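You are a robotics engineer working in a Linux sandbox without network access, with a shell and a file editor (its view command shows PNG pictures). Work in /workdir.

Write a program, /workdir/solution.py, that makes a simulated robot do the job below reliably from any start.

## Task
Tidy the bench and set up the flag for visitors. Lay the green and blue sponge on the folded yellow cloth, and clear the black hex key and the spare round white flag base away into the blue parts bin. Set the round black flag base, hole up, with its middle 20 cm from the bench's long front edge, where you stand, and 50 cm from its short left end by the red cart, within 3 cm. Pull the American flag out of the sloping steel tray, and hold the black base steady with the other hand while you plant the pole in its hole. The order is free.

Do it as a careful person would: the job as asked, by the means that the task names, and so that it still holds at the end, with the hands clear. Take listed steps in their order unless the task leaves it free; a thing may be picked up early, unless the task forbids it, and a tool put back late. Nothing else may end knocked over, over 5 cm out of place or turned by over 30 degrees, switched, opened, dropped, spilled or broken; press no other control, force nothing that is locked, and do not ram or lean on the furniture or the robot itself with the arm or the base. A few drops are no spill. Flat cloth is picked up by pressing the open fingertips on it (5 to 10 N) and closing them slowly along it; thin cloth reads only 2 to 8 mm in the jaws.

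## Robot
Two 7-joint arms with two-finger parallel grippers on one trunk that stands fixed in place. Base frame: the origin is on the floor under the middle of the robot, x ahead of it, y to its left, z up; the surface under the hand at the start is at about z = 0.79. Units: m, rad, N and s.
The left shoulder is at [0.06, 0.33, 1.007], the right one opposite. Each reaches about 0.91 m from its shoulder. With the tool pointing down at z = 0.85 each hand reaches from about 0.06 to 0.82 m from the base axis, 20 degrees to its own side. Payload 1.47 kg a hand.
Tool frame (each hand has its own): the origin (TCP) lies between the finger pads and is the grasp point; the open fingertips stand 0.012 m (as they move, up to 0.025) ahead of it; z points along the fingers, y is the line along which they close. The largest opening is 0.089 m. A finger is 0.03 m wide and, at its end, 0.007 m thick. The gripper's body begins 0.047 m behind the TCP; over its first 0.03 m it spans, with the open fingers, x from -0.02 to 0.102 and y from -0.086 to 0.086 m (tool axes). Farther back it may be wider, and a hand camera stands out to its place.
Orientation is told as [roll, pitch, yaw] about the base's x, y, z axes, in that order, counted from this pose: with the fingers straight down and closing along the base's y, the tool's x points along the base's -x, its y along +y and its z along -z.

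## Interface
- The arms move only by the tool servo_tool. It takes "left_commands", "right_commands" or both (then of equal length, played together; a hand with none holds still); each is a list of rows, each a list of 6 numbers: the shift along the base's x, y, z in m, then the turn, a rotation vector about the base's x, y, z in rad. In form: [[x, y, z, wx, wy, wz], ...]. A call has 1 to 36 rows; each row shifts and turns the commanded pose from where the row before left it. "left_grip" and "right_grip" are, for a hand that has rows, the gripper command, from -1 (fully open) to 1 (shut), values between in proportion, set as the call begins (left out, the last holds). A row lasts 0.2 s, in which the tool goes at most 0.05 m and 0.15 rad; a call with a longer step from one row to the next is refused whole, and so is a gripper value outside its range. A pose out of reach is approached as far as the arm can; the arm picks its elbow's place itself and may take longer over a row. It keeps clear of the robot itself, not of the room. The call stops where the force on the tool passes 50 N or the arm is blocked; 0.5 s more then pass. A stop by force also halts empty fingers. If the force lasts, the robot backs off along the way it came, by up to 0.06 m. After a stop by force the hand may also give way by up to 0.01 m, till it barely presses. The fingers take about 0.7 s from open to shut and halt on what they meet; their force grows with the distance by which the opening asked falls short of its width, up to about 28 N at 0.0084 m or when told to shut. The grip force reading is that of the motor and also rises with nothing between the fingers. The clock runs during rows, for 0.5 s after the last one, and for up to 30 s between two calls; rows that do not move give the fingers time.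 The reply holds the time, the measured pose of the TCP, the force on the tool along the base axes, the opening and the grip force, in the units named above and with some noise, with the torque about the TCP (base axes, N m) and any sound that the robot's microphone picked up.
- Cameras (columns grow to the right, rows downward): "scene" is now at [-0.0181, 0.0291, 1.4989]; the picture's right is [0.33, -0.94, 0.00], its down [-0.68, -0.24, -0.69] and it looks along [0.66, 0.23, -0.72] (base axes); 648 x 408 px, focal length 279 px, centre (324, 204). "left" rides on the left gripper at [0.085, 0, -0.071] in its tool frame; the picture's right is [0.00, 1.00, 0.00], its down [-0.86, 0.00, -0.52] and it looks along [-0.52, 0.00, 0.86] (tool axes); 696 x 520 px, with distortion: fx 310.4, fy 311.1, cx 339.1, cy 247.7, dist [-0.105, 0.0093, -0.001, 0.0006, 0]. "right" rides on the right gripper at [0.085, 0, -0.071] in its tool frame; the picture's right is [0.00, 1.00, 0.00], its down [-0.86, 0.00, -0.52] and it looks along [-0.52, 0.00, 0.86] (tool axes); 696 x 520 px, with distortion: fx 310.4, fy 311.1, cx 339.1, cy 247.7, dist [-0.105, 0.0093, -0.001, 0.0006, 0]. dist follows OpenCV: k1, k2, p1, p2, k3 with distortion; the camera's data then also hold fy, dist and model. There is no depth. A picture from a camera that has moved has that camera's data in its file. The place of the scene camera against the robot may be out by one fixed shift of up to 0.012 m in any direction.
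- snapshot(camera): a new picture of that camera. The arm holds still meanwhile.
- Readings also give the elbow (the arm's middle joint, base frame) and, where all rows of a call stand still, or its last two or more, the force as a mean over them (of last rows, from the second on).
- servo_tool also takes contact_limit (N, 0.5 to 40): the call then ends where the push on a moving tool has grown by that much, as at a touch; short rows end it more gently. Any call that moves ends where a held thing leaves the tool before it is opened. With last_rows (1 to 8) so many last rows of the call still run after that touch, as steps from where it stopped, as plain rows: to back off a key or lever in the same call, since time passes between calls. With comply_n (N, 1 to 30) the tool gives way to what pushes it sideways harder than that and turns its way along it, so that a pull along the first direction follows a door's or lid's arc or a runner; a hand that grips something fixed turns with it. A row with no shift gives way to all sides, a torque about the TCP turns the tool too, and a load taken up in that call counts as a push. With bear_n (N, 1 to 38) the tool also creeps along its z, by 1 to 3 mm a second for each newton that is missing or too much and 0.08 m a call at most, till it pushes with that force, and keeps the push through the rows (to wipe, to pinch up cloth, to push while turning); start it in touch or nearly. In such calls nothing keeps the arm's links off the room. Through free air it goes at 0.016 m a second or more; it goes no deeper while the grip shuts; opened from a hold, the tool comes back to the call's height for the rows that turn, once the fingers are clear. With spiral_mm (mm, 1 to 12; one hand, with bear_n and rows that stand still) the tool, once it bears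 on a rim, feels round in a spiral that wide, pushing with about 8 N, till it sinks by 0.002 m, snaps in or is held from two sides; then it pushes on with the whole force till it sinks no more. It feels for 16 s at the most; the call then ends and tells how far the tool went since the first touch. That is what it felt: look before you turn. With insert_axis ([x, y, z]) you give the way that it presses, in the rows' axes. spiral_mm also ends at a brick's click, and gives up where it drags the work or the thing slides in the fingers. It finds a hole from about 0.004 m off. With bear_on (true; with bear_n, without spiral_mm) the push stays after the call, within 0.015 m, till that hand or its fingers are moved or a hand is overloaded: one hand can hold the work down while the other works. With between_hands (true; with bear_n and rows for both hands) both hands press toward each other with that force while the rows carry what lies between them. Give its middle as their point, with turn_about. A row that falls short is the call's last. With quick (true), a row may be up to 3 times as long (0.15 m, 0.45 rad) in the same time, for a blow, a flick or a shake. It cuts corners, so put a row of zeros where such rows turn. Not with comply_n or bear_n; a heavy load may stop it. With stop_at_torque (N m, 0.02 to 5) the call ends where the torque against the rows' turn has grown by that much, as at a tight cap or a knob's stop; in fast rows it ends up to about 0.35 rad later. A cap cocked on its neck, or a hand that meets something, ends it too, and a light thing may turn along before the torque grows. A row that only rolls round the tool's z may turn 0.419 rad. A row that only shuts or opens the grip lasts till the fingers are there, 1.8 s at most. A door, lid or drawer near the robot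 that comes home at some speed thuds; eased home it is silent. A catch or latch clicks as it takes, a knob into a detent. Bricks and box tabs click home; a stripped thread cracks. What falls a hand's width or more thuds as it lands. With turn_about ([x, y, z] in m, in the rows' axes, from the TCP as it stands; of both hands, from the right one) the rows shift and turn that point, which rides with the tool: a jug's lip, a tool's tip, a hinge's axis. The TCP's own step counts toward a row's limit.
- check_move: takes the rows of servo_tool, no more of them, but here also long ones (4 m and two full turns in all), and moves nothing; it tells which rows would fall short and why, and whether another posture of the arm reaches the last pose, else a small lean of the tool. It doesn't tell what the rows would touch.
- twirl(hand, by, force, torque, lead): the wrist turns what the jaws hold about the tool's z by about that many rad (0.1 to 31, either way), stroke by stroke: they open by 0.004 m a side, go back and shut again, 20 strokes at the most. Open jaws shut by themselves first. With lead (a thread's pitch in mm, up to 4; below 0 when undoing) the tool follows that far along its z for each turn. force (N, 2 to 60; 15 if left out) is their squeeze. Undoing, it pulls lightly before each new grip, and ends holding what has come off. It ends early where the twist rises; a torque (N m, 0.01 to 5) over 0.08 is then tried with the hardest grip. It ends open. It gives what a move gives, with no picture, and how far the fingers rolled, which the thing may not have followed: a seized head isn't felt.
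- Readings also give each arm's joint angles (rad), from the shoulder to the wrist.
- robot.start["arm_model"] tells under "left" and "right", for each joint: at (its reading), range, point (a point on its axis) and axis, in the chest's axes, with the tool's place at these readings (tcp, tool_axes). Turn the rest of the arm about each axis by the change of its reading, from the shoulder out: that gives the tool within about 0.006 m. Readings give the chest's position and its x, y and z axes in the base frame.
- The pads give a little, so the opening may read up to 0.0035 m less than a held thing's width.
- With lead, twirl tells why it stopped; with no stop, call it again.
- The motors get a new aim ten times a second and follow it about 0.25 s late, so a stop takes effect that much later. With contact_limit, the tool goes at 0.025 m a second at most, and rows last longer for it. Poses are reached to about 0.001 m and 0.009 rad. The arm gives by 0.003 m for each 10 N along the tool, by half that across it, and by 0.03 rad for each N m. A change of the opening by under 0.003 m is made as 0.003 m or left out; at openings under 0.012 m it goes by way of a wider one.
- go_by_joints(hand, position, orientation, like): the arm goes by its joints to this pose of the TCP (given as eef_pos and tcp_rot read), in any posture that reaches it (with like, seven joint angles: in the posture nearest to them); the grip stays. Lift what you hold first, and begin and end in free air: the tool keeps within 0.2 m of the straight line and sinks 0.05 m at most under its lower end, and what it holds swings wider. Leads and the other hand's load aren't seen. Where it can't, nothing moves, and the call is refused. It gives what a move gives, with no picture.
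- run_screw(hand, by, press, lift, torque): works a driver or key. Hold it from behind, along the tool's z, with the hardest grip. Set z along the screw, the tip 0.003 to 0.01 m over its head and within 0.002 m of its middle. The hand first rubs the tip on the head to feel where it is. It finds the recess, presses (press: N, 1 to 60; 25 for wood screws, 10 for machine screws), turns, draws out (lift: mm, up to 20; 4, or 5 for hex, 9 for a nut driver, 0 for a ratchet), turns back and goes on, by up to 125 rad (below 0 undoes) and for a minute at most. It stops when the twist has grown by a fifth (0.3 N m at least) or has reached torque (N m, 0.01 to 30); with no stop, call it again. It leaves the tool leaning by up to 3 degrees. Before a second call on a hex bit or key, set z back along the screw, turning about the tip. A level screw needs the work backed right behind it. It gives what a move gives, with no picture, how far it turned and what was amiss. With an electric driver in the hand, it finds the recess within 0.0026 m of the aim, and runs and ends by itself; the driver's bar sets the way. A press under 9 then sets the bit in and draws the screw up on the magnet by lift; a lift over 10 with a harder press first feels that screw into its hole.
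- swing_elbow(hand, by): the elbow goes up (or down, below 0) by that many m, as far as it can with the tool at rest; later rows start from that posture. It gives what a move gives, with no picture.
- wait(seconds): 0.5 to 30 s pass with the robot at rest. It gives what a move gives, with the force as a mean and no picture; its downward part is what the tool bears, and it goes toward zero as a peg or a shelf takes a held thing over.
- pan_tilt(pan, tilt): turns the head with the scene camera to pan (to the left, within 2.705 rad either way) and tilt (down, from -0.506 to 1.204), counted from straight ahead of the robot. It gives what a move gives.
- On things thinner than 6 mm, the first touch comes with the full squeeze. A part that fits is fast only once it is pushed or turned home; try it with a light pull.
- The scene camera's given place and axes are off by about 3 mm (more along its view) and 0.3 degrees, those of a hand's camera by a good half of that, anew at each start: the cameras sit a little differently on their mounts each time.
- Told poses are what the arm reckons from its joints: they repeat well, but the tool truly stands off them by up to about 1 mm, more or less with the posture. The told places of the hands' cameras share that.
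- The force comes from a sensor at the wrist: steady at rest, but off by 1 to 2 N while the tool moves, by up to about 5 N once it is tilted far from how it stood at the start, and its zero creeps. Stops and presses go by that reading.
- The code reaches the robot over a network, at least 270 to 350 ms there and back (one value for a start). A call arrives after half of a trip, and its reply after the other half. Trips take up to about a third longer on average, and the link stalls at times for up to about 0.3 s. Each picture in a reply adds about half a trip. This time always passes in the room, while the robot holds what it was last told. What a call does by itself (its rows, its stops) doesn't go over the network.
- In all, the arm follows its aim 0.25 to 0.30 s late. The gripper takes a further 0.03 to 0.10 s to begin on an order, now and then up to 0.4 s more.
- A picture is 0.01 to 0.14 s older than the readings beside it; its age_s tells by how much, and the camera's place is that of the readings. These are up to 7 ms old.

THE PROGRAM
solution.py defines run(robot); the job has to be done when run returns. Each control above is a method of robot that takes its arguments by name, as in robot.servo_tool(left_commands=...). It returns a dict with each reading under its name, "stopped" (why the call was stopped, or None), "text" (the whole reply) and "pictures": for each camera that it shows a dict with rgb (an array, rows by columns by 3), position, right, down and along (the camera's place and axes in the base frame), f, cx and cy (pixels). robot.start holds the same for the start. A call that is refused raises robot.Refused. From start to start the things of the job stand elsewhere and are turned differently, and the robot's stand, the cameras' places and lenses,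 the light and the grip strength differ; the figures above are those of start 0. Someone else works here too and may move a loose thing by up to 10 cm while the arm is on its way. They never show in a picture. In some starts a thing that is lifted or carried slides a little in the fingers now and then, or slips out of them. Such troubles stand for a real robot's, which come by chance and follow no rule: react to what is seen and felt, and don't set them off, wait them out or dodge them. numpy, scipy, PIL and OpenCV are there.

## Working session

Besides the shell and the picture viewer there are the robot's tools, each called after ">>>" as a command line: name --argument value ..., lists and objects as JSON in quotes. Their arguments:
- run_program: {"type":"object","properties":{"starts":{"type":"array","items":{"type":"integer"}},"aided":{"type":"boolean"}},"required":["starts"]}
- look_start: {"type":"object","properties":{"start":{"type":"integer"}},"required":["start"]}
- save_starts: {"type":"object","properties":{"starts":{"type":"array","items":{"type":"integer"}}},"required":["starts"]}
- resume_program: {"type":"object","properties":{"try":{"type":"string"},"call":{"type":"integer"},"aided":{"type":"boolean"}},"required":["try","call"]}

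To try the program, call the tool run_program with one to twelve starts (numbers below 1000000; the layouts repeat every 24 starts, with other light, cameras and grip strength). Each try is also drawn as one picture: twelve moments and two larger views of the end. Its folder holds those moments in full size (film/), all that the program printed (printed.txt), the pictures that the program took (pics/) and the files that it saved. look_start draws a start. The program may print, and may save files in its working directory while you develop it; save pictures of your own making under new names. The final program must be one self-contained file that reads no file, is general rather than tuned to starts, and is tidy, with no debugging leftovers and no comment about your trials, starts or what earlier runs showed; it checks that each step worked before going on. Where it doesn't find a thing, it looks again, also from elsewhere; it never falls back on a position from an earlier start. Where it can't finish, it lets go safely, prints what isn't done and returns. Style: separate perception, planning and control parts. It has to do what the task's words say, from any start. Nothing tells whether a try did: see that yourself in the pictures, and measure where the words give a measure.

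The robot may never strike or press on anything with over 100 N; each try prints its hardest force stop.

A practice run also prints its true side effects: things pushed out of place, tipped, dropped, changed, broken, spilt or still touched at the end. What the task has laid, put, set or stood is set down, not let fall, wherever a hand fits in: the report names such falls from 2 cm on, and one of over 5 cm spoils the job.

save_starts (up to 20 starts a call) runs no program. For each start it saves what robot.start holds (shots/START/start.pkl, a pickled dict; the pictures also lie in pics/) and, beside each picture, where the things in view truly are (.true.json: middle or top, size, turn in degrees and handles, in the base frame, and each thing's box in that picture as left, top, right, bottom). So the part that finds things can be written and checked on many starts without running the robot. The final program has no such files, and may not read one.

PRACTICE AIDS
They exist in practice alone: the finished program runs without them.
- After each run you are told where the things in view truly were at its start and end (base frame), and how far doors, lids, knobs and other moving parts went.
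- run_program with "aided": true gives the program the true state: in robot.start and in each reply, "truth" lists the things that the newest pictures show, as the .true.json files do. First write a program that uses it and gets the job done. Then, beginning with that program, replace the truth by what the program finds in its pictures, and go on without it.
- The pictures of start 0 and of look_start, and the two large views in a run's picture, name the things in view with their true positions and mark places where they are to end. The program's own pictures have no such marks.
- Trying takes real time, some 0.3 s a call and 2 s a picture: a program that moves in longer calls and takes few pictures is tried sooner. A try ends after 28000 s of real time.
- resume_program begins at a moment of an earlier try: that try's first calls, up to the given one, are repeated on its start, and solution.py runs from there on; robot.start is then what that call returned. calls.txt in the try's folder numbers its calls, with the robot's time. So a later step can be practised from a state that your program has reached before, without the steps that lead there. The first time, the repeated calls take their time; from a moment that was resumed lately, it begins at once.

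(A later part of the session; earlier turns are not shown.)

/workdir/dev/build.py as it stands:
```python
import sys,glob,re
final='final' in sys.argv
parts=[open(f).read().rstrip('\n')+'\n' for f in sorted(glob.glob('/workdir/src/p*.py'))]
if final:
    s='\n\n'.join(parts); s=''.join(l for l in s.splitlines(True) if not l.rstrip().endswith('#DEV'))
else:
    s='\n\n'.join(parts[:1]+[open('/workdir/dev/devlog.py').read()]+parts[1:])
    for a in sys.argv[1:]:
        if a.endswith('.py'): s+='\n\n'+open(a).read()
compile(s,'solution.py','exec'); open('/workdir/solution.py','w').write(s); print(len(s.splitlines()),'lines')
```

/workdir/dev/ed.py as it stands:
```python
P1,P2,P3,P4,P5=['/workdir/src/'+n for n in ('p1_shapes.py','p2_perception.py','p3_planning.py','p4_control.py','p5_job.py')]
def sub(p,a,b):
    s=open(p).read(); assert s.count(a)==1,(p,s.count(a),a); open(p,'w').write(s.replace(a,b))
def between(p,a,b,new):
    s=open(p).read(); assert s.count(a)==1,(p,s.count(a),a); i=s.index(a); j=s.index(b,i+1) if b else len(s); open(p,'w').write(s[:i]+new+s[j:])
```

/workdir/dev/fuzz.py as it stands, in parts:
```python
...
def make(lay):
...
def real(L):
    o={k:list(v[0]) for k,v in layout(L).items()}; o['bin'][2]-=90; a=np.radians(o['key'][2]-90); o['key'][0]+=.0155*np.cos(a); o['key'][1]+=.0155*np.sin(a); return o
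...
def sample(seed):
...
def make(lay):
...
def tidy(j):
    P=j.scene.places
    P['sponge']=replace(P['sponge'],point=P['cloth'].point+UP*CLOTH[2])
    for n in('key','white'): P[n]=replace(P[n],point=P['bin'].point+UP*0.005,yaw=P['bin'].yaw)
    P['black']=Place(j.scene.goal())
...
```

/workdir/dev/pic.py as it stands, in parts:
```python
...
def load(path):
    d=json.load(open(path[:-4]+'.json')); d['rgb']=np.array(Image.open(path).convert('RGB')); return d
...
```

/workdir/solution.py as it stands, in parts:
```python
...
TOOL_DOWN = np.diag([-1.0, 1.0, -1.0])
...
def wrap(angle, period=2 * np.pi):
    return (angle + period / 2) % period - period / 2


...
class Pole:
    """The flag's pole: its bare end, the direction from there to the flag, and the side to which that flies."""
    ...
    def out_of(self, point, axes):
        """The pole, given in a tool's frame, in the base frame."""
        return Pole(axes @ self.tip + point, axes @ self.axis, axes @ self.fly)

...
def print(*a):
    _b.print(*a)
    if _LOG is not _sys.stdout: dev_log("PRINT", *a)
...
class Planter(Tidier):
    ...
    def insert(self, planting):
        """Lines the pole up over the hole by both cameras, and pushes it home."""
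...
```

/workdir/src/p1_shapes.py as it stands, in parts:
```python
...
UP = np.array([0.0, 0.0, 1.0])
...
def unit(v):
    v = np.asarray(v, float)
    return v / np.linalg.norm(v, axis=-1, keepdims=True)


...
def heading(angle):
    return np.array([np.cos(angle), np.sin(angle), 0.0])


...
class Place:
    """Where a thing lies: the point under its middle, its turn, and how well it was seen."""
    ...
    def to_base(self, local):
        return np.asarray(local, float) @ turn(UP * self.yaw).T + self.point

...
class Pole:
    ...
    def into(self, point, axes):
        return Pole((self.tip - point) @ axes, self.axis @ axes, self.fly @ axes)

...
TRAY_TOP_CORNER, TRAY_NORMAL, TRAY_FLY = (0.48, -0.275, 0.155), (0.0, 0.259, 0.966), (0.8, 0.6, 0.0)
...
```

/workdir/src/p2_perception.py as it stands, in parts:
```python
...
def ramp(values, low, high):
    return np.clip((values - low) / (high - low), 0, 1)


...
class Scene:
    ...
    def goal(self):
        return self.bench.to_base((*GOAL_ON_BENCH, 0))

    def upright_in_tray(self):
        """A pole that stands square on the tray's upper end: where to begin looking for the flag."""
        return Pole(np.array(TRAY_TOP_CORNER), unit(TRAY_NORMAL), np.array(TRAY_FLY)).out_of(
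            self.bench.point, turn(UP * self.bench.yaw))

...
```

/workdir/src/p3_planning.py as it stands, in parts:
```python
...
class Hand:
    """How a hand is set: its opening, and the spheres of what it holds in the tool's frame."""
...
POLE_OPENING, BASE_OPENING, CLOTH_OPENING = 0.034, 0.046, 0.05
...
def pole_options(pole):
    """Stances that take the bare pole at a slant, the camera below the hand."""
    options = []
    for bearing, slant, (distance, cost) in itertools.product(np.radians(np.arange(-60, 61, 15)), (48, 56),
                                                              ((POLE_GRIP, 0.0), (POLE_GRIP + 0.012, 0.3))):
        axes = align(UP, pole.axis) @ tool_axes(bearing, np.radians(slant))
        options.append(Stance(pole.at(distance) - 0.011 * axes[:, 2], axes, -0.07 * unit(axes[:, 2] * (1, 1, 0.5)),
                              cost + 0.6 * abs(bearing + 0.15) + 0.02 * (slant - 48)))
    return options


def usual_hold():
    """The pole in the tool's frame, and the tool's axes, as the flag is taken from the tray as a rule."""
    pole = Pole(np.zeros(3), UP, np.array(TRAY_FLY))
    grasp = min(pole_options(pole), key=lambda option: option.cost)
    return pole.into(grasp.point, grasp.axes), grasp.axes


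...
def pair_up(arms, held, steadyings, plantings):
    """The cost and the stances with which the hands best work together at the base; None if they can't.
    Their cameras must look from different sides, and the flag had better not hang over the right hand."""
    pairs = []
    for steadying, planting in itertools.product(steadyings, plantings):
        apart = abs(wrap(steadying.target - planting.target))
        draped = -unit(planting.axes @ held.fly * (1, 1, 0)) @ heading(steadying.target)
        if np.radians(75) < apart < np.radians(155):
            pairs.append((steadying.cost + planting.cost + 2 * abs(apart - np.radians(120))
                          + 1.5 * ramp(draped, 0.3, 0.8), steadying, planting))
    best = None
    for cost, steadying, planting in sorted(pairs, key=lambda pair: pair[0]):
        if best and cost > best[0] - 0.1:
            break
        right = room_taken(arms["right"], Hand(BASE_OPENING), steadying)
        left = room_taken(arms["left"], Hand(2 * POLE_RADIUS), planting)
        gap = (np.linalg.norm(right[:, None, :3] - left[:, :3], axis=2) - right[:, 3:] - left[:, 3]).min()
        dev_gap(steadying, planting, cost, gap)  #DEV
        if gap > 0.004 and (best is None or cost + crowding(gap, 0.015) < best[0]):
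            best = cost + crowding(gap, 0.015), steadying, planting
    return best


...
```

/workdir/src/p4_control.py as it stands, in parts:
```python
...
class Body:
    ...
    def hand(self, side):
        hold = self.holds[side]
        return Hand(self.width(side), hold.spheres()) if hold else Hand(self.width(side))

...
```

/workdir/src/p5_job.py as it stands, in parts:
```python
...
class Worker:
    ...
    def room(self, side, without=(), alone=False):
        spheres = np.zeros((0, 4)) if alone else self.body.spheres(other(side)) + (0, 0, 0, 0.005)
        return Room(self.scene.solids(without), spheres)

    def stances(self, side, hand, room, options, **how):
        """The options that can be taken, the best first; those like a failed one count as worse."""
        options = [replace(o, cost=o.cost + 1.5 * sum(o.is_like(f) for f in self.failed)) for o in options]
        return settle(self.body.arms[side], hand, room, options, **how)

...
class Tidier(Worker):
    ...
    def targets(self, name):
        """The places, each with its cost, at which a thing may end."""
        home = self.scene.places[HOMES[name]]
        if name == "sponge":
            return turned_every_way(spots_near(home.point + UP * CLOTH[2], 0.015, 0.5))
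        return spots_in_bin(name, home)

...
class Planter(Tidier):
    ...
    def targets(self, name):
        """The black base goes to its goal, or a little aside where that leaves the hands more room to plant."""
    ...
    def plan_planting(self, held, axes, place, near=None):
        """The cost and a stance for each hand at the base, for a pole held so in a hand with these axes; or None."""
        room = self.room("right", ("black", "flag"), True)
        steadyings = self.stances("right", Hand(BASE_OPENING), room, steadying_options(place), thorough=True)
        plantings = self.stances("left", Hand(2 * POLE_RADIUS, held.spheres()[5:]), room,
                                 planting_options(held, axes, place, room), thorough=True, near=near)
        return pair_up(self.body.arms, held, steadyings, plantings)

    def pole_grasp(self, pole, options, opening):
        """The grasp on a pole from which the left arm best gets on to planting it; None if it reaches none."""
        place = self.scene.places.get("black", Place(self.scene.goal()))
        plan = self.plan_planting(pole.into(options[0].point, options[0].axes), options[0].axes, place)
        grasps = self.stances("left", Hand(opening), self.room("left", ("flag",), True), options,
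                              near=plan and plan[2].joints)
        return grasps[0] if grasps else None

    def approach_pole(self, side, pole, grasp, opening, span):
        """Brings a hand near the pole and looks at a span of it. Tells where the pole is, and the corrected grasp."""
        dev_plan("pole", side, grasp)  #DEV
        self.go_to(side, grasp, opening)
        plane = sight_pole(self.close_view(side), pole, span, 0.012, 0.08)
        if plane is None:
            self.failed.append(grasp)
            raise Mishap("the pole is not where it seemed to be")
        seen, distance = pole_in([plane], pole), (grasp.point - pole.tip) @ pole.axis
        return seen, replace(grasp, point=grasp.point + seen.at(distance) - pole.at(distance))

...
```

View /tmp/m.png

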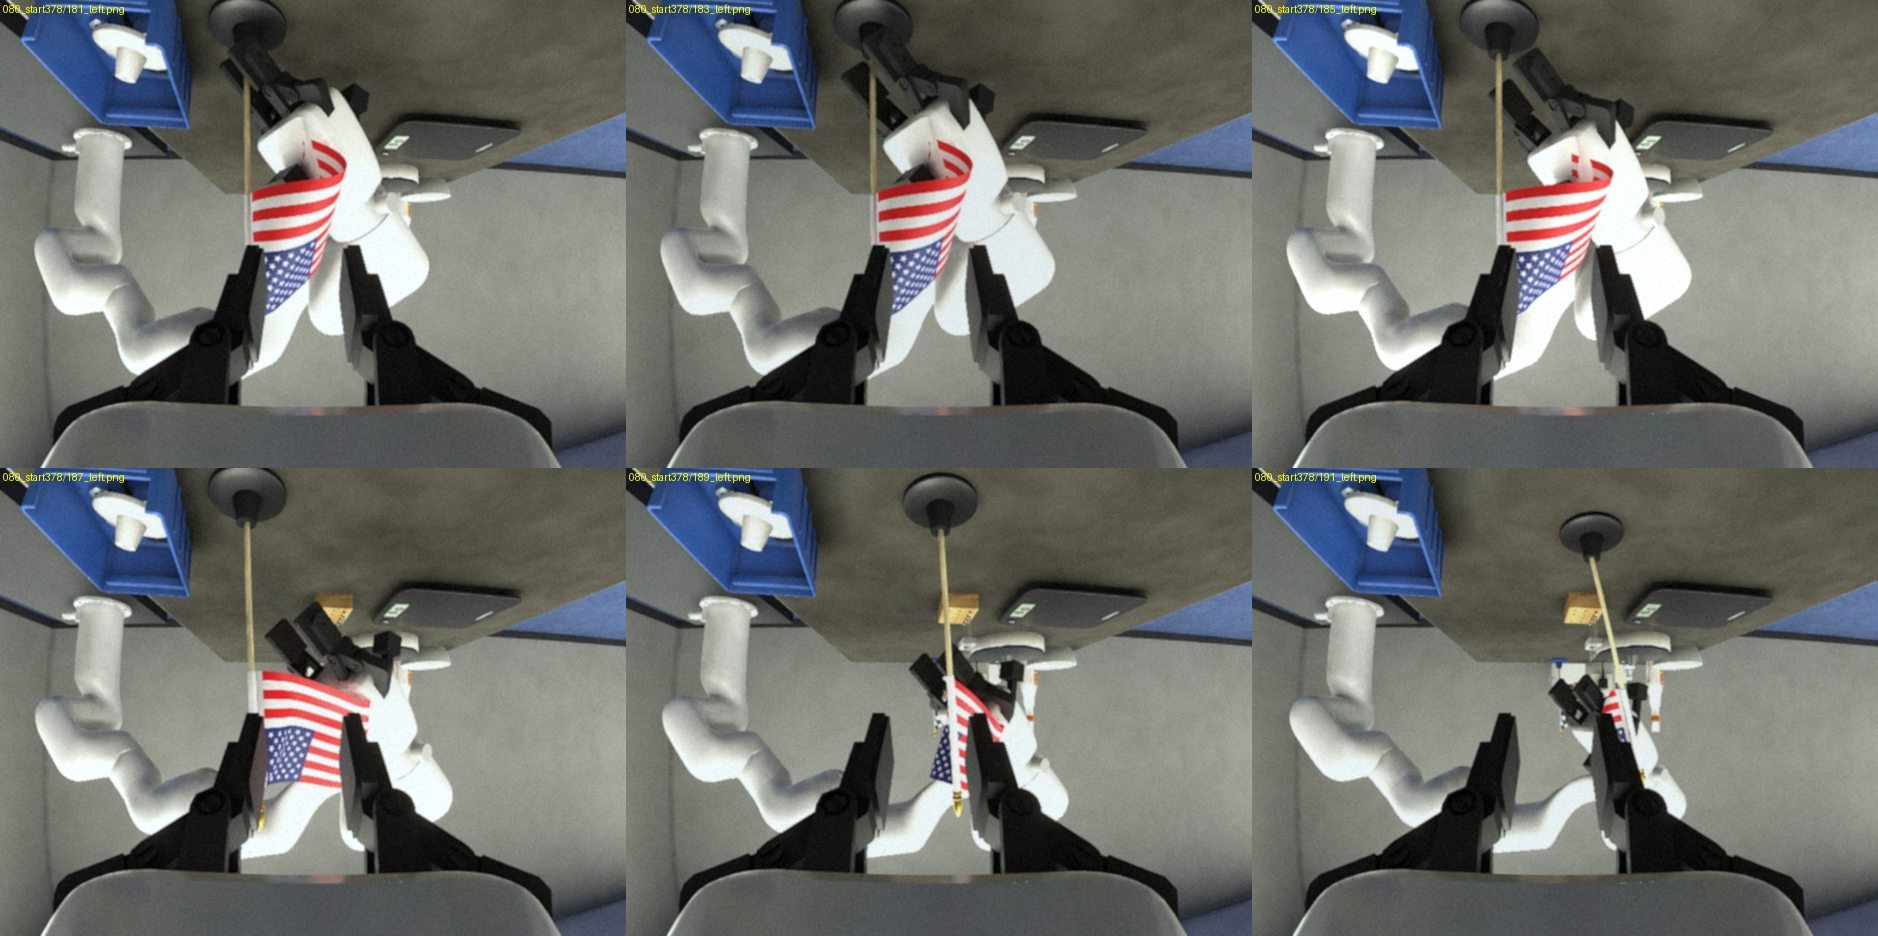

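```bash
cd /workdir; python3 dev/build.py; cat dev/f_plant.py; cat dev/fuzz.py; cat > dev/t_fly.py <<'EOF'
import glob,pickle,sys,numpy as np
sys.path.insert(0,'/workdir')
from solution import *
for run in sorted(glob.glob('/workdir/runs/07[2-9]_*')):
    out=[]
    for f in sorted(glob.glob(run+'/state_*.pkl')):
        s=pickle.load(open(f,'rb')); h=s['holds']['left']
        if not h or 'tip' not in h or not s['truth']: continue
        tr=s['truth']; tr=tr if isinstance(tr,list) else []
        c=[t for t in tr if t['name']=='flag cloth' and t['centre'][1]>-0.45]
        if not c: continue
        r=s['readings']; axes=Rotation.from_euler('xyz',r['left_tcp_rot']).as_matrix()@TOOL_DOWN; p=np.array(r['left_eef_pos'])
        pole=Pole(h['tip'],h['axis'],h['fly']).out_of(p,axes)
        if pole.axis[2]<0.98 or pole.tip[2]<0.86: continue
        f0=np.arctan2(pole.fly[1],pole.fly[0])
        def pol(q):
            d=np.array(q)-pole.tip; a=d@pole.axis; d=d-a*pole.axis
            return int(np.degrees(wrap(np.arctan2(d[1],d[0])-f0))), int(np.linalg.norm(d)*1e3), int(a*1e3)
        out.append((f[-7:-4],pol(c[0]['centre']),[pol(q) for q in c[0].get('corners',[]) if pol(q)[1]>30]))
    if out: print(run[-12:],out[0], out[-1] if len(out)>1 and out[-1][1]!=out[0][1] else '')
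EOF
python3 dev/t_fly.py | cut -c1-220
```

```text
2893 lines
import sys; sys.path.insert(0,'/workdir/dev')
from fuzz import *
import os; S.DEV['gaps']=os.environ.get('GAPS')
def plan(j,held,axes,pl):
    r=j.plan_planting(held,axes,pl)
    if not r: return 99,'FAIL'
    c,s,p=r
    return c,f"{c:.2f} steady {np.degrees(s.target):.0f} c {s.cost:.2f} plant {np.degrees(p.target):.0f} c {p.cost:.2f}"
def one(name,lay):
    j=make(lay); tidy(j); held,axes=nominal(j); t=time.time()
    c,res=plan(j,held,axes,Place(j.scene.goal()))
    if c>2.0 and not S.DEV['gaps']:
        a=min([(*plan(j,held,axes,Place(j.scene.goal()+step)),k*45) for k,step in enumerate(ring(0.016,0,8))]); res+=f' | {a[2]} {a[1]}'
    print(name,'bench',np.round(lay['bench'][:2],2),'bin',np.round(lay['bin'],2),res,f'{time.time()-t:.1f}s',flush=True)
for n in sys.argv[1:]: one(n,real(int(n[1:])) if n[0]=='L' else sample(int(n)))
# random layouts, planning only
import sys,pickle,time
sys.path.insert(0,'/workdir'); sys.path.insert(0,'/workdir/dev'); import solution as S; from solution import *
from layouts import layout
START=pickle.load(open('/workdir/shots/0/start.pkl','rb'))
class R:
    class Refused(Exception): pass
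    start=START
_J=None
def make(lay):
    global _J
    if _J is None: _J=Planter(R())
    j=copy.copy(_J); j.body=copy.copy(_J.body); j.failed=[]
    bench=Place(np.r_[lay['bench'][:2],BENCH_Z],0.0); j.scene=Scene(bench)
    for n in ('bin','cloth','sponge','key','white','black'):
        x,y,a=lay[n]; j.scene.places[n]=Place(bench.to_base((x,y,0)),np.radians(a),form={'sponge':SPONGE,'key':lay.get('hand',1)}.get(n))
    for n,p in (('block',BLOCK_AT),('scale',SCALE_AT)): j.scene.places[n]=Place(bench.to_base((*p[:2],0)),p[2])
    j.park=lambda side:None
    j.body.spheres=lambda side:whole_arm(j.body.arms[side],Hand(0.05),q:=parking_joints(j.body.arms[side]),*(x[0] for x in j.body.arms[side].pose(q)))
    return j
BLOCK_AT,SCALE_AT=None,None
def real(L):
    o={k:list(v[0]) for k,v in layout(L).items()}; o['bin'][2]-=90; a=np.radians(o['key'][2]-90); o['key'][0]+=.0155*np.cos(a); o['key'][1]+=.0155*np.sin(a); return o
S.dev_log=lambda *a:None
from builtins import print
def rect(x,y,a,l,w):
    return cv2.boxPoints(((x*1e3,y*1e3),(l*1e3,w*1e3),float(a))).astype(np.float32)
def shape(n,v,m=0.0):
    x,y,a=v
    if n in('white','black','goal'): return (ring(DISC_RADIUS+m,0,16)[:,:2]*1e3+(x*1e3,y*1e3)).astype(np.float32)
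    l,w={'bin':BIN,'cloth':(0.136,0.136),'sponge':SPONGE,'key':(0.095,0.06),'block':BLOCK,'scale':SCALE,'tray':(0.34,0.42)}[n][:2]
    return rect(x,y,a,l+2*m,w+2*m)
RANGES={'bin':((0.04,0.23),(-0.68,-0.31)),'cloth':((0.06,0.28),(-0.33,-0.06)),'black':((0.29,0.39),(-0.65,-0.40)),'white':((0.28,0.38),(-0.24,-0.13)),
        'sponge':((0.15,0.55),(-0.65,-0.18)),'key':((0.04,0.42),(-0.47,-0.15))}
def sample(seed):
    r=np.random.default_rng(seed)
    lay={'bench':(r.uniform(0.16,0.41),r.uniform(0.33,0.73)),'hand':1,'block':(r.uniform(0.315,0.35),r.uniform(-0.77,-0.70),r.uniform(-10,3)),'scale':(0.515,-0.73,0)}
    fixed={'tray':(0.61,-0.075,0),'block':lay['block'],'scale':lay['scale']}
    for n,(xs,ys) in RANGES.items():
        for _ in range(300):
            v=(r.uniform(*xs),r.uniform(*ys),r.uniform(-180,180))
            others=dict(fixed,**({'goal':(*GOAL_ON_BENCH,0)} if n in('bin','cloth') else {}))
            if all(cv2.intersectConvexConvex(shape(n,v,0.008),shape(k,u))[0]<=0 for k,u in others.items()): break
        else: return sample(seed+100000)
        fixed[n]=lay[n]=v
    return lay
def make(lay):
    global _J
    if _J is None: _J=Planter(R())
    j=copy.copy(_J); j.body=copy.copy(_J.body); j.failed=[]
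    bench=Place(np.r_[lay['bench'][:2],BENCH_Z],0.0); j.scene=Scene(bench)
    lay={'block':(0.32,-0.745,-3),'scale':(0.515,-0.73,0),**lay}
    for n in ('bin','cloth','sponge','key','white','black','block','scale'):
        x,y,a=lay[n]; j.scene.places[n]=Place(bench.to_base((x,y,0)),np.radians(a),form={'sponge':SPONGE,'key':1}.get(n))
    j.park=lambda side:None
    j.body.spheres=lambda side:whole_arm(j.body.arms[side],Hand(0.05),q:=parking_joints(j.body.arms[side]),*(x[0] for x in j.body.arms[side].pose(q)))
    return j
def tidy(j):
    P=j.scene.places
    P['sponge']=replace(P['sponge'],point=P['cloth'].point+UP*CLOTH[2])
    for n in('key','white'): P[n]=replace(P[n],point=P['bin'].point+UP*0.005,yaw=P['bin'].yaw)
    P['black']=Place(j.scene.goal())
def nominal(j):
    pole=j.scene.upright_in_tray(); pole=replace(pole,tip=j.scene.bench.to_base((0.47,-0.285,0.157)))
    o=pole_options(pole); o=min(o,key=lambda o:o.cost); return pole.into(o.point,o.axes),o.axes
/074_start19 ('116', (32, 45, 172), [(35, 91, 97), (70, 74, 148), (-20, 96, 146)]) ('124', (26, 43, 170), [(29, 86, 92), (72, 68, 148), (-25, 97, 146)])
078_start348 ('111', (24, 44, 170), [(30, 91, 96), (65, 73, 147), (-26, 95, 142)]) ('119', (20, 44, 173), [(28, 90, 98), (62, 71, 150), (-27, 98, 144)])
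078_start349 ('129', (5, 40, 170), [(12, 85, 94), (50, 67, 145), (-44, 96, 145)]) ('137', (9, 40, 171), [(12, 85, 94), (51, 67, 144), (-44, 96, 148)])
078_start350 ('108', (22, 45, 168), [(29, 90, 93), (63, 72, 146), (-28, 96, 140)]) ('116', (17, 43, 167), [(24, 85, 90), (61, 71, 144), (-33, 96, 141)])
078_start351 ('157', (-9, 41, 170), [(36, 65, 145), (-56, 100, 148), (-2, 83, 93)]) ('464', (-140, 25, 166), [(85, 33, 146), (128, 43, 168), (-129, 67, 117), (-89, 53, 145)])
078_start352 ('120', (25, 47, 170), [(31, 90, 94), (65, 74, 147), (-23, 99, 143)]) ('128', (32, 42, 166), [(34, 84, 89), (70, 75, 143), (-26, 90, 139)])
078_start353 ('106', (-20, 37, 172), [(-11, 85, 98), (33, 51, 141), (-56, 110, 163)]) ('114', (-11, 38, 173), [(-11, 82, 97), (34, 57, 140), (-55, 107, 165)])
078_start354 ('115', (3, 44, 167), [(15, 89, 92), (50, 67, 145), (-40, 100, 139)]) ('123', (11, 39, 168), [(15, 82, 91), (54, 70, 143), (-42, 94, 144)])
078_start355 ('107', (27, 45, 172), [(34, 91, 97), (68, 73, 149), (-22, 97, 144)]) ('115', (23, 44, 173), [(28, 88, 96), (71, 65, 151), (-25, 100, 149)])
078_start356 ('107', (-25, 33, 172), [(-16, 76, 96), (32, 50, 142), (-65, 104, 159)]) ('115', (-16, 34, 175), [(-17, 80, 99), (42, 47, 144), (-59, 106, 171)])
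078_start357 ('138', (35, 49, 153), [(-9, 104, 124), (44, 95, 78), (76, 74, 132)]) ('201', (154, 36, 171), [(-173, 70, 135), (-143, 49, 151), (98, 57, 181), (108, 92, 153)])
078_start358 ('120', (22, 47, 170), [(31, 92, 95), (63, 73, 148), (-24, 100, 141)]) ('128', (20, 43, 172), [(25, 86, 94), (61, 72, 148), (-31, 95, 145)])
078_start359 ('107', (-12, 39, 171), [(-5, 79, 93), (36, 62, 145), (-59, 100, 149)]) ('115', (-4, 39, 173), [(-2, 83, 95), (39, 65, 144), (-54, 99, 155)])
079_start360 ('100', (23, 42, 172), [(29, 88, 96), (64, 73, 149), (-30, 93, 143)]) ('108', (19, 43, 172), [(27, 88, 96), (61, 71, 151), (-31, 96, 145)])
079_start361 ('106', (28, 50, 171), [(34, 97, 96), (66, 76, 148), (-18, 102, 144)]) ('114', (30, 44, 169), [(33, 87, 93), (68, 75, 146), (-25, 93, 143)])
079_start362 ('133', (21, 44, 169), [(28, 91, 94), (62, 71, 146), (-28, 97, 139)]) ('141', (18, 43, 172), [(26, 88, 96), (61, 71, 148), (-31, 97, 144)])
079_start363 ('110', (25, 45, 171), [(31, 88, 94), (65, 73, 147), (-25, 98, 144)]) ('118', (31, 42, 170), [(34, 85, 94), (69, 74, 147), (-25, 91, 144)])
079_start364 ('105', (29, 45, 170), [(34, 90, 94), (69, 73, 146), (-22, 97, 143)]) ('113', (26, 47, 170), [(-19, 105, 149), (31, 95, 96), (72, 66, 147)])
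079_start365 ('133', (29, 44, 170), [(-23, 96, 144), (33, 90, 95), (68, 75, 147)]) ('141', (26, 45, 169), [(32, 89, 93), (65, 74, 146), (-25, 95, 141)])
079_start366 ('098', (30, 46, 168), [(-20, 98, 142), (35, 91, 92), (70, 74, 145)]) ('106', (28, 45, 173), [(-18, 104, 152), (33, 94, 99), (68, 71, 148)])
079_start374 ('124', (22, 45, 171), [(29, 92, 96), (62, 73, 148), (-28, 96, 142)]) ('132', (19, 44, 171), [(26, 87, 94), (60, 72, 148), (-32, 95, 142)])
079_start375 ('150', (8, 34, 173), [(11, 77, 96), (50, 67, 150), (-54, 84, 145)]) ('156', (1, 31, 169), [(6, 71, 91), (48, 63, 144), (-61, 84, 141)])
079_start378 ('118', (5, 44, 170), [(17, 90, 96), (50, 68, 150), (-40, 98, 138)]) ('294', (-7, 68, 195), [(-27, 143, 225), (-19, 132, 199)])
079_start383 ('107', (-9, 39, 171), [(-2, 82, 94), (38, 61, 144), (-56, 100, 149)]) ('235', (-41, 62, 181), [(-69, 136, 185), (-42, 105, 106), (-2, 69, 151)])
079_start399 ('135', (-8, 39, 170), [(38, 62, 142), (-56, 101, 150), (-3, 82, 93)]) ('143', (-10, 39, 173), [(36, 61, 143), (-56, 103, 155), (-6, 81, 95)])
```

```bash
cd /workdir; cat dev/ed.py; grep -n "def ramp" -A3 src/*.py; grep -n "TRAY_FLY\|\.fly\|upright_in_tray" src/*.py; python3 - <<'EOF'
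import sys; sys.path.insert(0,'dev')
from ed import *
sub(P3,"+ 1.5 * ramp(draped, 0.3, 0.8)","+ 6 * ramp(draped, 0.0, 0.7)")
EOF
python3 dev/build.py; cat > dev/f_drape.py <<'EOF'
import sys; sys.path.insert(0,'/workdir/dev')
from fuzz import *
def one(name,lay):
    j=make(lay); tidy(j); t=time.time()
    pole=j.scene.upright_in_tray(); pole=replace(pole,tip=j.scene.bench.to_base((0.47,-0.285,0.157)))
    opts=pole_options(pole); print(name,'bench',np.round(lay['bench'][:2],2),'bin',np.round(lay['bin'],2))
    grasps=j.stances('left',Hand(POLE_OPENING),j.room('left',('flag',),True),opts,thorough=True)
    for b in range(-60,61,15):
        gs=[g for g in grasps if abs(np.degrees(np.arctan2(g.axes[1,2],g.axes[0,2]))-b)<6]
        if not gs: continue
        g=gs[0]; held=pole.into(g.point,g.axes); r=j.plan_planting(held,g.axes,Place(j.scene.goal()))
        s='FAIL'
        if r:
            c,s_,p=r; f=p.axes@held.fly; d=np.degrees(wrap(np.arctan2(f[1],f[0])-s_.target-np.pi))
            s=f"plan {c:.2f} steady {np.degrees(s_.target):.0f} plant {np.degrees(p.target):.0f} c {p.cost:.2f} flyoff {d:.0f}"
        print(f'   b {b:4d} grasp {g.cost:.2f} {s}')
    print(f'   {time.time()-t:.1f}s',flush=True)
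for n in sys.argv[1:]: one(n,real(int(n[1:])) if n[0]=='L' else sample(int(n)))
EOF
(python3 dev/f_drape.py L14 L18 L23 > /tmp/a.txt &  python3 dev/f_drape.py L0 L5 L15 > /tmp/b.txt; wait); cat /tmp/a.txt /tmp/b.txt
```

```text
P1,P2,P3,P4,P5=['/workdir/src/'+n for n in ('p1_shapes.py','p2_perception.py','p3_planning.py','p4_control.py','p5_job.py')]
def sub(p,a,b):
    s=open(p).read(); assert s.count(a)==1,(p,s.count(a),a); open(p,'w').write(s.replace(a,b))
def between(p,a,b,new):
    s=open(p).read(); assert s.count(a)==1,(p,s.count(a),a); i=s.index(a); j=s.index(b,i+1) if b else len(s); open(p,'w').write(s[:i]+new+s[j:])
src/p2_perception.py:183:def ramp(values, low, high):
src/p2_perception.py-184-    return np.clip((values - low) / (high - low), 0, 1)
src/p2_perception.py-185-
src/p2_perception.py-186-
src/p1_shapes.py:138:        return Pole(axes @ self.tip + point, axes @ self.axis, axes @ self.fly)
src/p1_shapes.py:141:        return Pole((self.tip - point) @ axes, self.axis @ axes, self.fly @ axes)
src/p1_shapes.py:149:        hem = [self.at(height) + 0.12 * turn(self.axis * a) @ self.fly
src/p1_shapes.py:184:TRAY_TOP_CORNER, TRAY_NORMAL, TRAY_FLY = (0.48, -0.275, 0.155), (0.0, 0.259, 0.966), (0.8, 0.6, 0.0)
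src/p2_perception.py:719:    def upright_in_tray(self):
src/p2_perception.py:721:        return Pole(np.array(TRAY_TOP_CORNER), unit(TRAY_NORMAL), np.array(TRAY_FLY)).out_of(
src/p3_planning.py:562:    pole = Pole(np.zeros(3), UP, np.array(TRAY_FLY))
src/p3_planning.py:655:        draped = -unit(planting.axes @ held.fly * (1, 1, 0)) @ heading(steadying.target)
src/p5_job.py:642:        pole = not self.flag_left_tray and self.find_pole(TOWARD_TRAY, self.scene.upright_in_tray(), 0.09, 0.25)
2893 lines
L14 bench [0.16 0.58] bin [   0.07   -0.57 -106.  ]
   b  -60 grasp 0.62 plan 4.91 steady 130 plant -80 c 0.11 flyoff 66
   b  -45 grasp 0.33 plan 6.27 steady 160 plant -80 c 0.11 flyoff 6
   b  -30 grasp 0.18 plan 6.27 steady 160 plant -80 c 0.11 flyoff -9
   b  -15 grasp 0.25 plan 6.27 steady 160 plant -80 c 0.11 flyoff -24
   b    0 grasp 0.31 plan 6.25 steady 110 plant -140 c 0.07 flyoff -49
   b   15 grasp 0.48 plan 4.39 steady 110 plant -150 c 0.06 flyoff -74
   b   30 grasp 0.63 plan 2.18 steady 110 plant -150 c 0.06 flyoff -89
   b   45 grasp 0.78 plan 0.64 steady 110 plant -140 c 0.07 flyoff -94
   7.0s
L18 bench [0.26 0.58] bin [ 0.09 -0.51 79.  ]
   b  -60 grasp 0.63 plan 2.32 steady 130 plant 10 c 2.14 flyoff 156
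   b  -45 grasp 0.33 plan 2.32 steady 130 plant 10 c 2.14 flyoff 126
   b  -30 grasp 0.18 plan 2.32 steady 130 plant 10 c 2.14 flyoff 111
   b  -15 grasp 0.20 plan 2.32 steady 130 plant 10 c 2.14 flyoff 96
   b    0 grasp 0.31 plan 2.70 steady 120 plant 10 c 2.14 flyoff 91
   b   15 grasp 0.48 plan 4.37 steady 110 plant -150 c 0.04 flyoff -74
   b   30 grasp 0.63 plan 2.16 steady 110 plant -150 c 0.04 flyoff -89
   b   45 grasp 0.79 plan 0.61 steady 110 plant -140 c 0.05 flyoff -94
   4.7s
L23 bench [0.31 0.33] bin [   0.07   -0.48 -257.  ]
   b  -60 grasp 0.66 plan 4.63 steady 90 plant -60 c 1.23 flyoff 126
   b  -45 grasp 0.34 plan 4.63 steady 90 plant -60 c 1.23 flyoff 96
   b  -30 grasp 0.26 plan 4.99 steady 110 plant -30 c 4.00 flyoff 91
   b  -15 grasp 0.17 plan 6.25 steady 130 plant -110 c 0.09 flyoff -24
   b    0 grasp 0.34 plan 6.23 steady 130 plant -120 c 0.08 flyoff -49
   b   15 grasp 0.49 plan 4.37 steady 140 plant -120 c 0.08 flyoff -74
   b   30 grasp 1.32 plan 1.95 steady 140 plant -120 c 0.09 flyoff -89
   2.1s
L0 bench [0.31 0.53] bin [  0.05  -0.43 -93.  ]
   b  -60 grasp 0.64 plan 0.37 steady 60 plant -60 c 0.10 flyoff 156
   b  -45 grasp 0.34 plan 0.37 steady 60 plant -60 c 0.10 flyoff 126
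   b  -30 grasp 0.20 plan 0.37 steady 60 plant -60 c 0.10 flyoff 111
   b  -15 grasp 0.29 plan 0.37 steady 60 plant -60 c 0.10 flyoff 96
   b    0 grasp 0.32 plan 0.76 steady 110 plant 0 c 0.20 flyoff 91
   b   15 grasp 0.48 plan 2.79 steady 100 plant 0 c 0.20 flyoff 86
   b   30 grasp 0.64 plan 2.15 steady 140 plant -120 c 0.06 flyoff -89
   b   45 grasp 0.79 plan 0.61 steady 130 plant -120 c 0.06 flyoff -94
   4.2s
L5 bench [0.26 0.68] bin [ 0.08 -0.44 69.  ]
   b  -60 grasp 0.63 plan 0.42 steady 130 plant 10 c 0.23 flyoff 156
   b  -45 grasp 0.32 plan 0.42 steady 130 plant 10 c 0.23 flyoff 126
   b  -30 grasp 0.17 plan 0.42 steady 130 plant 10 c 0.23 flyoff 111
   b  -15 grasp 0.20 plan 0.42 steady 130 plant 10 c 0.23 flyoff 96
   b    0 grasp 2.06 plan 0.70 steady 140 plant 30 c 0.16 flyoff 91
   b   15 grasp 0.47 plan 2.71 steady 140 plant 40 c 0.12 flyoff 86
   b   30 grasp 0.63 plan 2.17 steady 130 plant -130 c 0.05 flyoff -89
   b   45 grasp 0.79 plan 0.63 steady 120 plant -130 c 0.05 flyoff -94
   4.1s
L15 bench [0.21 0.43] bin [  0.21  -0.63 -90.  ]
   b  -60 grasp 0.63 plan 2.39 steady -40 plant -150 c 0.05 flyoff 166
   b  -45 grasp 0.32 plan 2.39 steady -40 plant -150 c 0.05 flyoff 136
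   b  -30 grasp 0.17 plan 2.39 steady -40 plant -150 c 0.05 flyoff 121
   b  -15 grasp 0.34 plan 2.39 steady -40 plant -150 c 0.05 flyoff 106
   b    0 grasp 0.32 plan 2.39 steady -40 plant -150 c 0.05 flyoff 91
   b   15 grasp 0.48 plan 4.42 steady -40 plant -140 c 0.05 flyoff 86
   b   30 grasp 0.63 plan 6.61 steady -40 plant -140 c 0.05 flyoff 71
   b   45 grasp 0.86 plan 8.35 steady -40 plant -150 c 0.05 flyoff 46
   2.8s
```

```bash
cd /workdir; python3 - <<'EOF'
import sys; sys.path.insert(0,'dev')
from ed import *
sub(P1,"(0.0, 0.259, 0.966), (0.8, 0.6, 0.0)","(0.0, 0.259, 0.966), (0.62, 0.78, 0.0)")
sub(P3,'''    """Stances that take the bare pole at a slant, the camera below the hand."""
    options = []
    for bearing, slant, (distance, cost) in itertools.product(np.radians(np.arange(-60, 61, 15)), (48, 56),''','''    """Stances that take the bare pole at a slant, the camera below the hand; each one's target is its bearing."""
    options = []
    for bearing, slant, (distance, cost) in itertools.product(np.radians(np.arange(-45, 106, 15)), (48, 56),''')
sub(P3,"cost + 0.6 * abs(bearing + 0.15) + 0.02 * (slant - 48)))","cost + 0.6 * abs(bearing + 0.15) + 0.02 * (slant - 48), bearing))")
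sub(P3,'''    """The pole in the tool's frame, and the tool's axes, as the flag is taken from the tray as a rule."""
    pole = Pole(np.zeros(3), UP, np.array(TRAY_FLY))''','''    """The pole in the tool's frame, and the tool's axes, as it is taken from the tray; it flies to no side as yet."""
    pole = Pole(np.zeros(3), UP, np.zeros(3))''')
sub(P3,"draped = -unit(planting.axes @ held.fly * (1, 1, 0)) @ heading(steadying.target)","draped = -(planting.axes @ held.fly) @ heading(steadying.target)")
sub(P3,"+ 6 * ramp(draped, 0.0, 0.7)","+ 6 * ramp(draped, -0.25, 0.7) ** 1.5")
sub(P3,"Their cameras must look from different sides, and the flag had better not hang over the right hand.","Their cameras must look from different sides, and a flag that hangs over the right hand may catch on it.")
between(P5,"    def pole_grasp(self","    def approach_pole",'''    def pole_grasp(self, pole, options, opening):
        """The grasp on a pole from which the hands best get on to planting it; None if the left one reaches none.
        The side from which the pole is taken settles to which side the flag will fly."""
        place, room = self.scene.places.get("black", Place(self.scene.goal())), self.room("left", ("flag",), True)
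        choices = []
        for _, (*alike,) in itertools.groupby(options, key=lambda option: option.target):
            plan = self.plan_planting(pole.into(alike[0].point, alike[0].axes), alike[0].axes, place)
            grasps = self.stances("left", Hand(opening), room, alike, near=plan and plan[2].joints)
            choices += [(grasp.cost + (plan[0] if plan else 10), grasp) for grasp in grasps[:1]]
        return min(choices, key=lambda choice: choice[0], default=(None, None))[1]

''')
EOF
python3 dev/build.py; cat > dev/f_drape.py <<'EOF'
import sys; sys.path.insert(0,'/workdir/dev')
from fuzz import *
def one(name,lay):
    j=make(lay); tidy(j); t=time.time()
    spot=min(j.targets('black'),key=lambda s:s[1])[0]; j.scene.places['black']=Place(spot.point); t1=time.time()-t
    pole=j.scene.upright_in_tray(); pole=replace(pole,tip=j.scene.bench.to_base((0.47,-0.285,0.157)))
    g=j.pole_grasp(pole,pole_options(pole),POLE_OPENING); t2=time.time()-t-t1
    s='NOGRASP'
    if g:
        held=pole.into(g.point,g.axes); r=j.plan_planting(held,g.axes,j.scene.places['black'],g.joints); s=f'b {np.degrees(g.target):4.0f} grasp {g.cost:.2f} '
        if r:
            c,s_,p=r; f=p.axes@held.fly; d=np.degrees(wrap(np.arctan2(f[1],f[0])-s_.target-np.pi))
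            s+=f"plan {c:.2f} steady {np.degrees(s_.target):4.0f} plant {np.degrees(p.target):4.0f} c {p.cost:.2f} flyoff {d:4.0f} dq {np.abs(p.joints-g.joints).max():.1f}"
        else: s+='FAIL'
    print(name,'bench',np.round(lay['bench'][:2],2),'bin',np.round(lay['bin'],2),'off',np.round((spot.point-j.scene.goal())[:2]*1e3),s,f'{t1:.1f}s {t2:.1f}s',flush=True)
for n in sys.argv[1:]: one(n,real(int(n[1:])) if n[0]=='L' else sample(int(n)))
EOF
(python3 dev/f_drape.py $(for i in $(seq 0 11); do echo L$i; done) > /tmp/a.txt &  python3 dev/f_drape.py $(for i in $(seq 12 23); do echo L$i; done) > /tmp/b.txt; wait); cat /tmp/a.txt /tmp/b.txt
```

```text
2896 lines
L0 bench [0.31 0.53] bin [  0.05  -0.43 -93.  ] off [0. 0.] b  -15 grasp 0.66 plan 0.82 steady   60 plant  -60 c 0.56 flyoff  126 dq 0.7 4.5s 6.3s
L1 bench [0.31 0.43] bin [ 0.07 -0.57 10.  ] off [0. 0.] b  -30 grasp 1.43 plan 2.45 steady  120 plant  -30 c 1.04 flyoff  111 dq 0.9 3.8s 5.7s
L2 bench [0.21 0.73] bin [ 0.09 -0.33 17.  ] off [0. 0.] b  -15 grasp 0.70 plan 1.29 steady   60 plant  -60 c 0.81 flyoff  126 dq 0.8 4.4s 8.2s
L3 bench [0.31 0.43] bin [   0.07   -0.56 -190.  ] off [0. 0.] b  -15 grasp 1.37 plan 2.38 steady  120 plant  -20 c 1.21 flyoff  106 dq 1.2 4.1s 6.1s
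L4 bench [0.36 0.68] bin [ 0.07 -0.37  1.  ] off [0. 0.] b   15 grasp 1.25 plan 1.59 steady  120 plant   10 c 1.04 flyoff  106 dq 1.3 4.3s 6.2s
L5 bench [0.26 0.68] bin [ 0.08 -0.44 69.  ] off [0. 0.] b    0 grasp 1.76 plan 2.23 steady  140 plant   30 c 1.69 flyoff  121 dq 2.2 3.7s 6.7s
L6 bench [0.31 0.53] bin [ 0.06 -0.37 53.  ] off [0. 0.] b   15 grasp 0.90 plan 1.50 steady  110 plant    0 c 0.95 flyoff  106 dq 0.8 4.4s 7.1s
L7 bench [0.31 0.53] bin [  0.06  -0.51 -79.  ] off [0. 0.] b  -15 grasp 1.20 plan 1.85 steady   70 plant  -60 c 0.72 flyoff  116 dq 0.9 4.6s 6.1s
L8 bench [0.31 0.43] bin [  0.07  -0.52 -82.  ] off [0. 0.] b    0 grasp 0.93 plan 1.88 steady  100 plant  -30 c 1.22 flyoff  101 dq 1.0 3.7s 6.9s
L9 bench [0.26 0.48] bin [   0.09   -0.65 -153.  ] off [0. 0.] b  -45 grasp 0.97 plan 1.75 steady  -10 plant -130 c 0.52 flyoff  156 dq 0.6 5.2s 8.3s
L10 bench [0.41 0.43] bin [  0.09  -0.48 -94.  ] off [0. 0.] b    0 grasp 0.87 plan 4.11 steady  120 plant    0 c 3.93 flyoff  111 dq 1.1 3.8s 5.4s
L11 bench [0.26 0.48] bin [  0.06  -0.57 -53.  ] off [0. 0.] b   15 grasp 0.75 plan 1.45 steady  100 plant  -20 c 0.86 flyoff   96 dq 0.6 4.4s 6.4s
L12 bench [0.21 0.73] bin [   0.04   -0.42 -268.  ] off [0. 0.] b  -15 grasp 0.70 plan 1.18 steady   60 plant  -60 c 0.71 flyoff  126 dq 0.8 3.8s 6.1s
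L13 bench [0.21 0.53] bin [  0.06  -0.33 -97.  ] off [0. 0.] b  -30 grasp 0.75 plan 0.77 steady   20 plant -100 c 0.53 flyoff  141 dq 0.6 4.7s 7.9s
L14 bench [0.16 0.58] bin [   0.07   -0.57 -106.  ] off [0. 0.] b   90 grasp 2.89 plan 1.88 steady  110 plant -130 c 1.50 flyoff  -99 dq 2.1 5.0s 9.5s
L15 bench [0.21 0.43] bin [  0.21  -0.63 -90.  ] off [ 0. 14.] b  -45 grasp 1.19 plan 2.17 steady  -30 plant -150 c 0.76 flyoff  156 dq 1.0 3.1s 5.6s
L16 bench [0.26 0.48] bin [   0.06   -0.49 -239.  ] off [0. 0.] b  -30 grasp 1.23 plan 3.88 steady   90 plant  -60 c 1.04 flyoff  111 dq 0.8 4.2s 6.9s
L17 bench [0.31 0.33] bin [   0.15   -0.65 -198.  ] off [0. 0.] b  -45 grasp 0.97 plan 1.10 steady   10 plant -110 c 0.41 flyoff  156 dq 0.5 4.1s 5.8s
L18 bench [0.26 0.58] bin [ 0.09 -0.51 79.  ] off [0. 0.] b    0 grasp 1.33 plan 3.20 steady  130 plant   10 c 3.02 flyoff  111 dq 1.3 3.6s 7.1s
L19 bench [0.31 0.43] bin [   0.06   -0.38 -184.  ] off [0. 0.] b  -15 grasp 0.61 plan 1.08 steady   40 plant  -80 c 0.57 flyoff  126 dq 0.7 4.7s 7.6s
L20 bench [0.36 0.38] bin [   0.07   -0.6  -194.  ] off [0. 0.] b  -45 grasp 0.98 plan 2.57 steady    0 plant -120 c 0.56 flyoff  156 dq 0.7 3.7s 5.7s
L21 bench [0.36 0.38] bin [  0.08  -0.57 -70.  ] off [0. 0.] b  -15 grasp 1.32 plan 1.97 steady  110 plant  -30 c 0.94 flyoff  106 dq 1.0 4.0s 5.0s
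L22 bench [0.41 0.53] bin [   0.05   -0.5  -174.  ] off [0. 0.] b    0 grasp 1.04 plan 3.51 steady  120 plant    0 c 3.32 flyoff  111 dq 1.2 4.0s 6.4s
L23 bench [0.31 0.33] bin [   0.07   -0.48 -257.  ] off [0. 0.] b  -30 grasp 0.76 plan 4.87 steady   90 plant  -60 c 1.46 flyoff  111 dq 0.4 4.2s 5.8s
```

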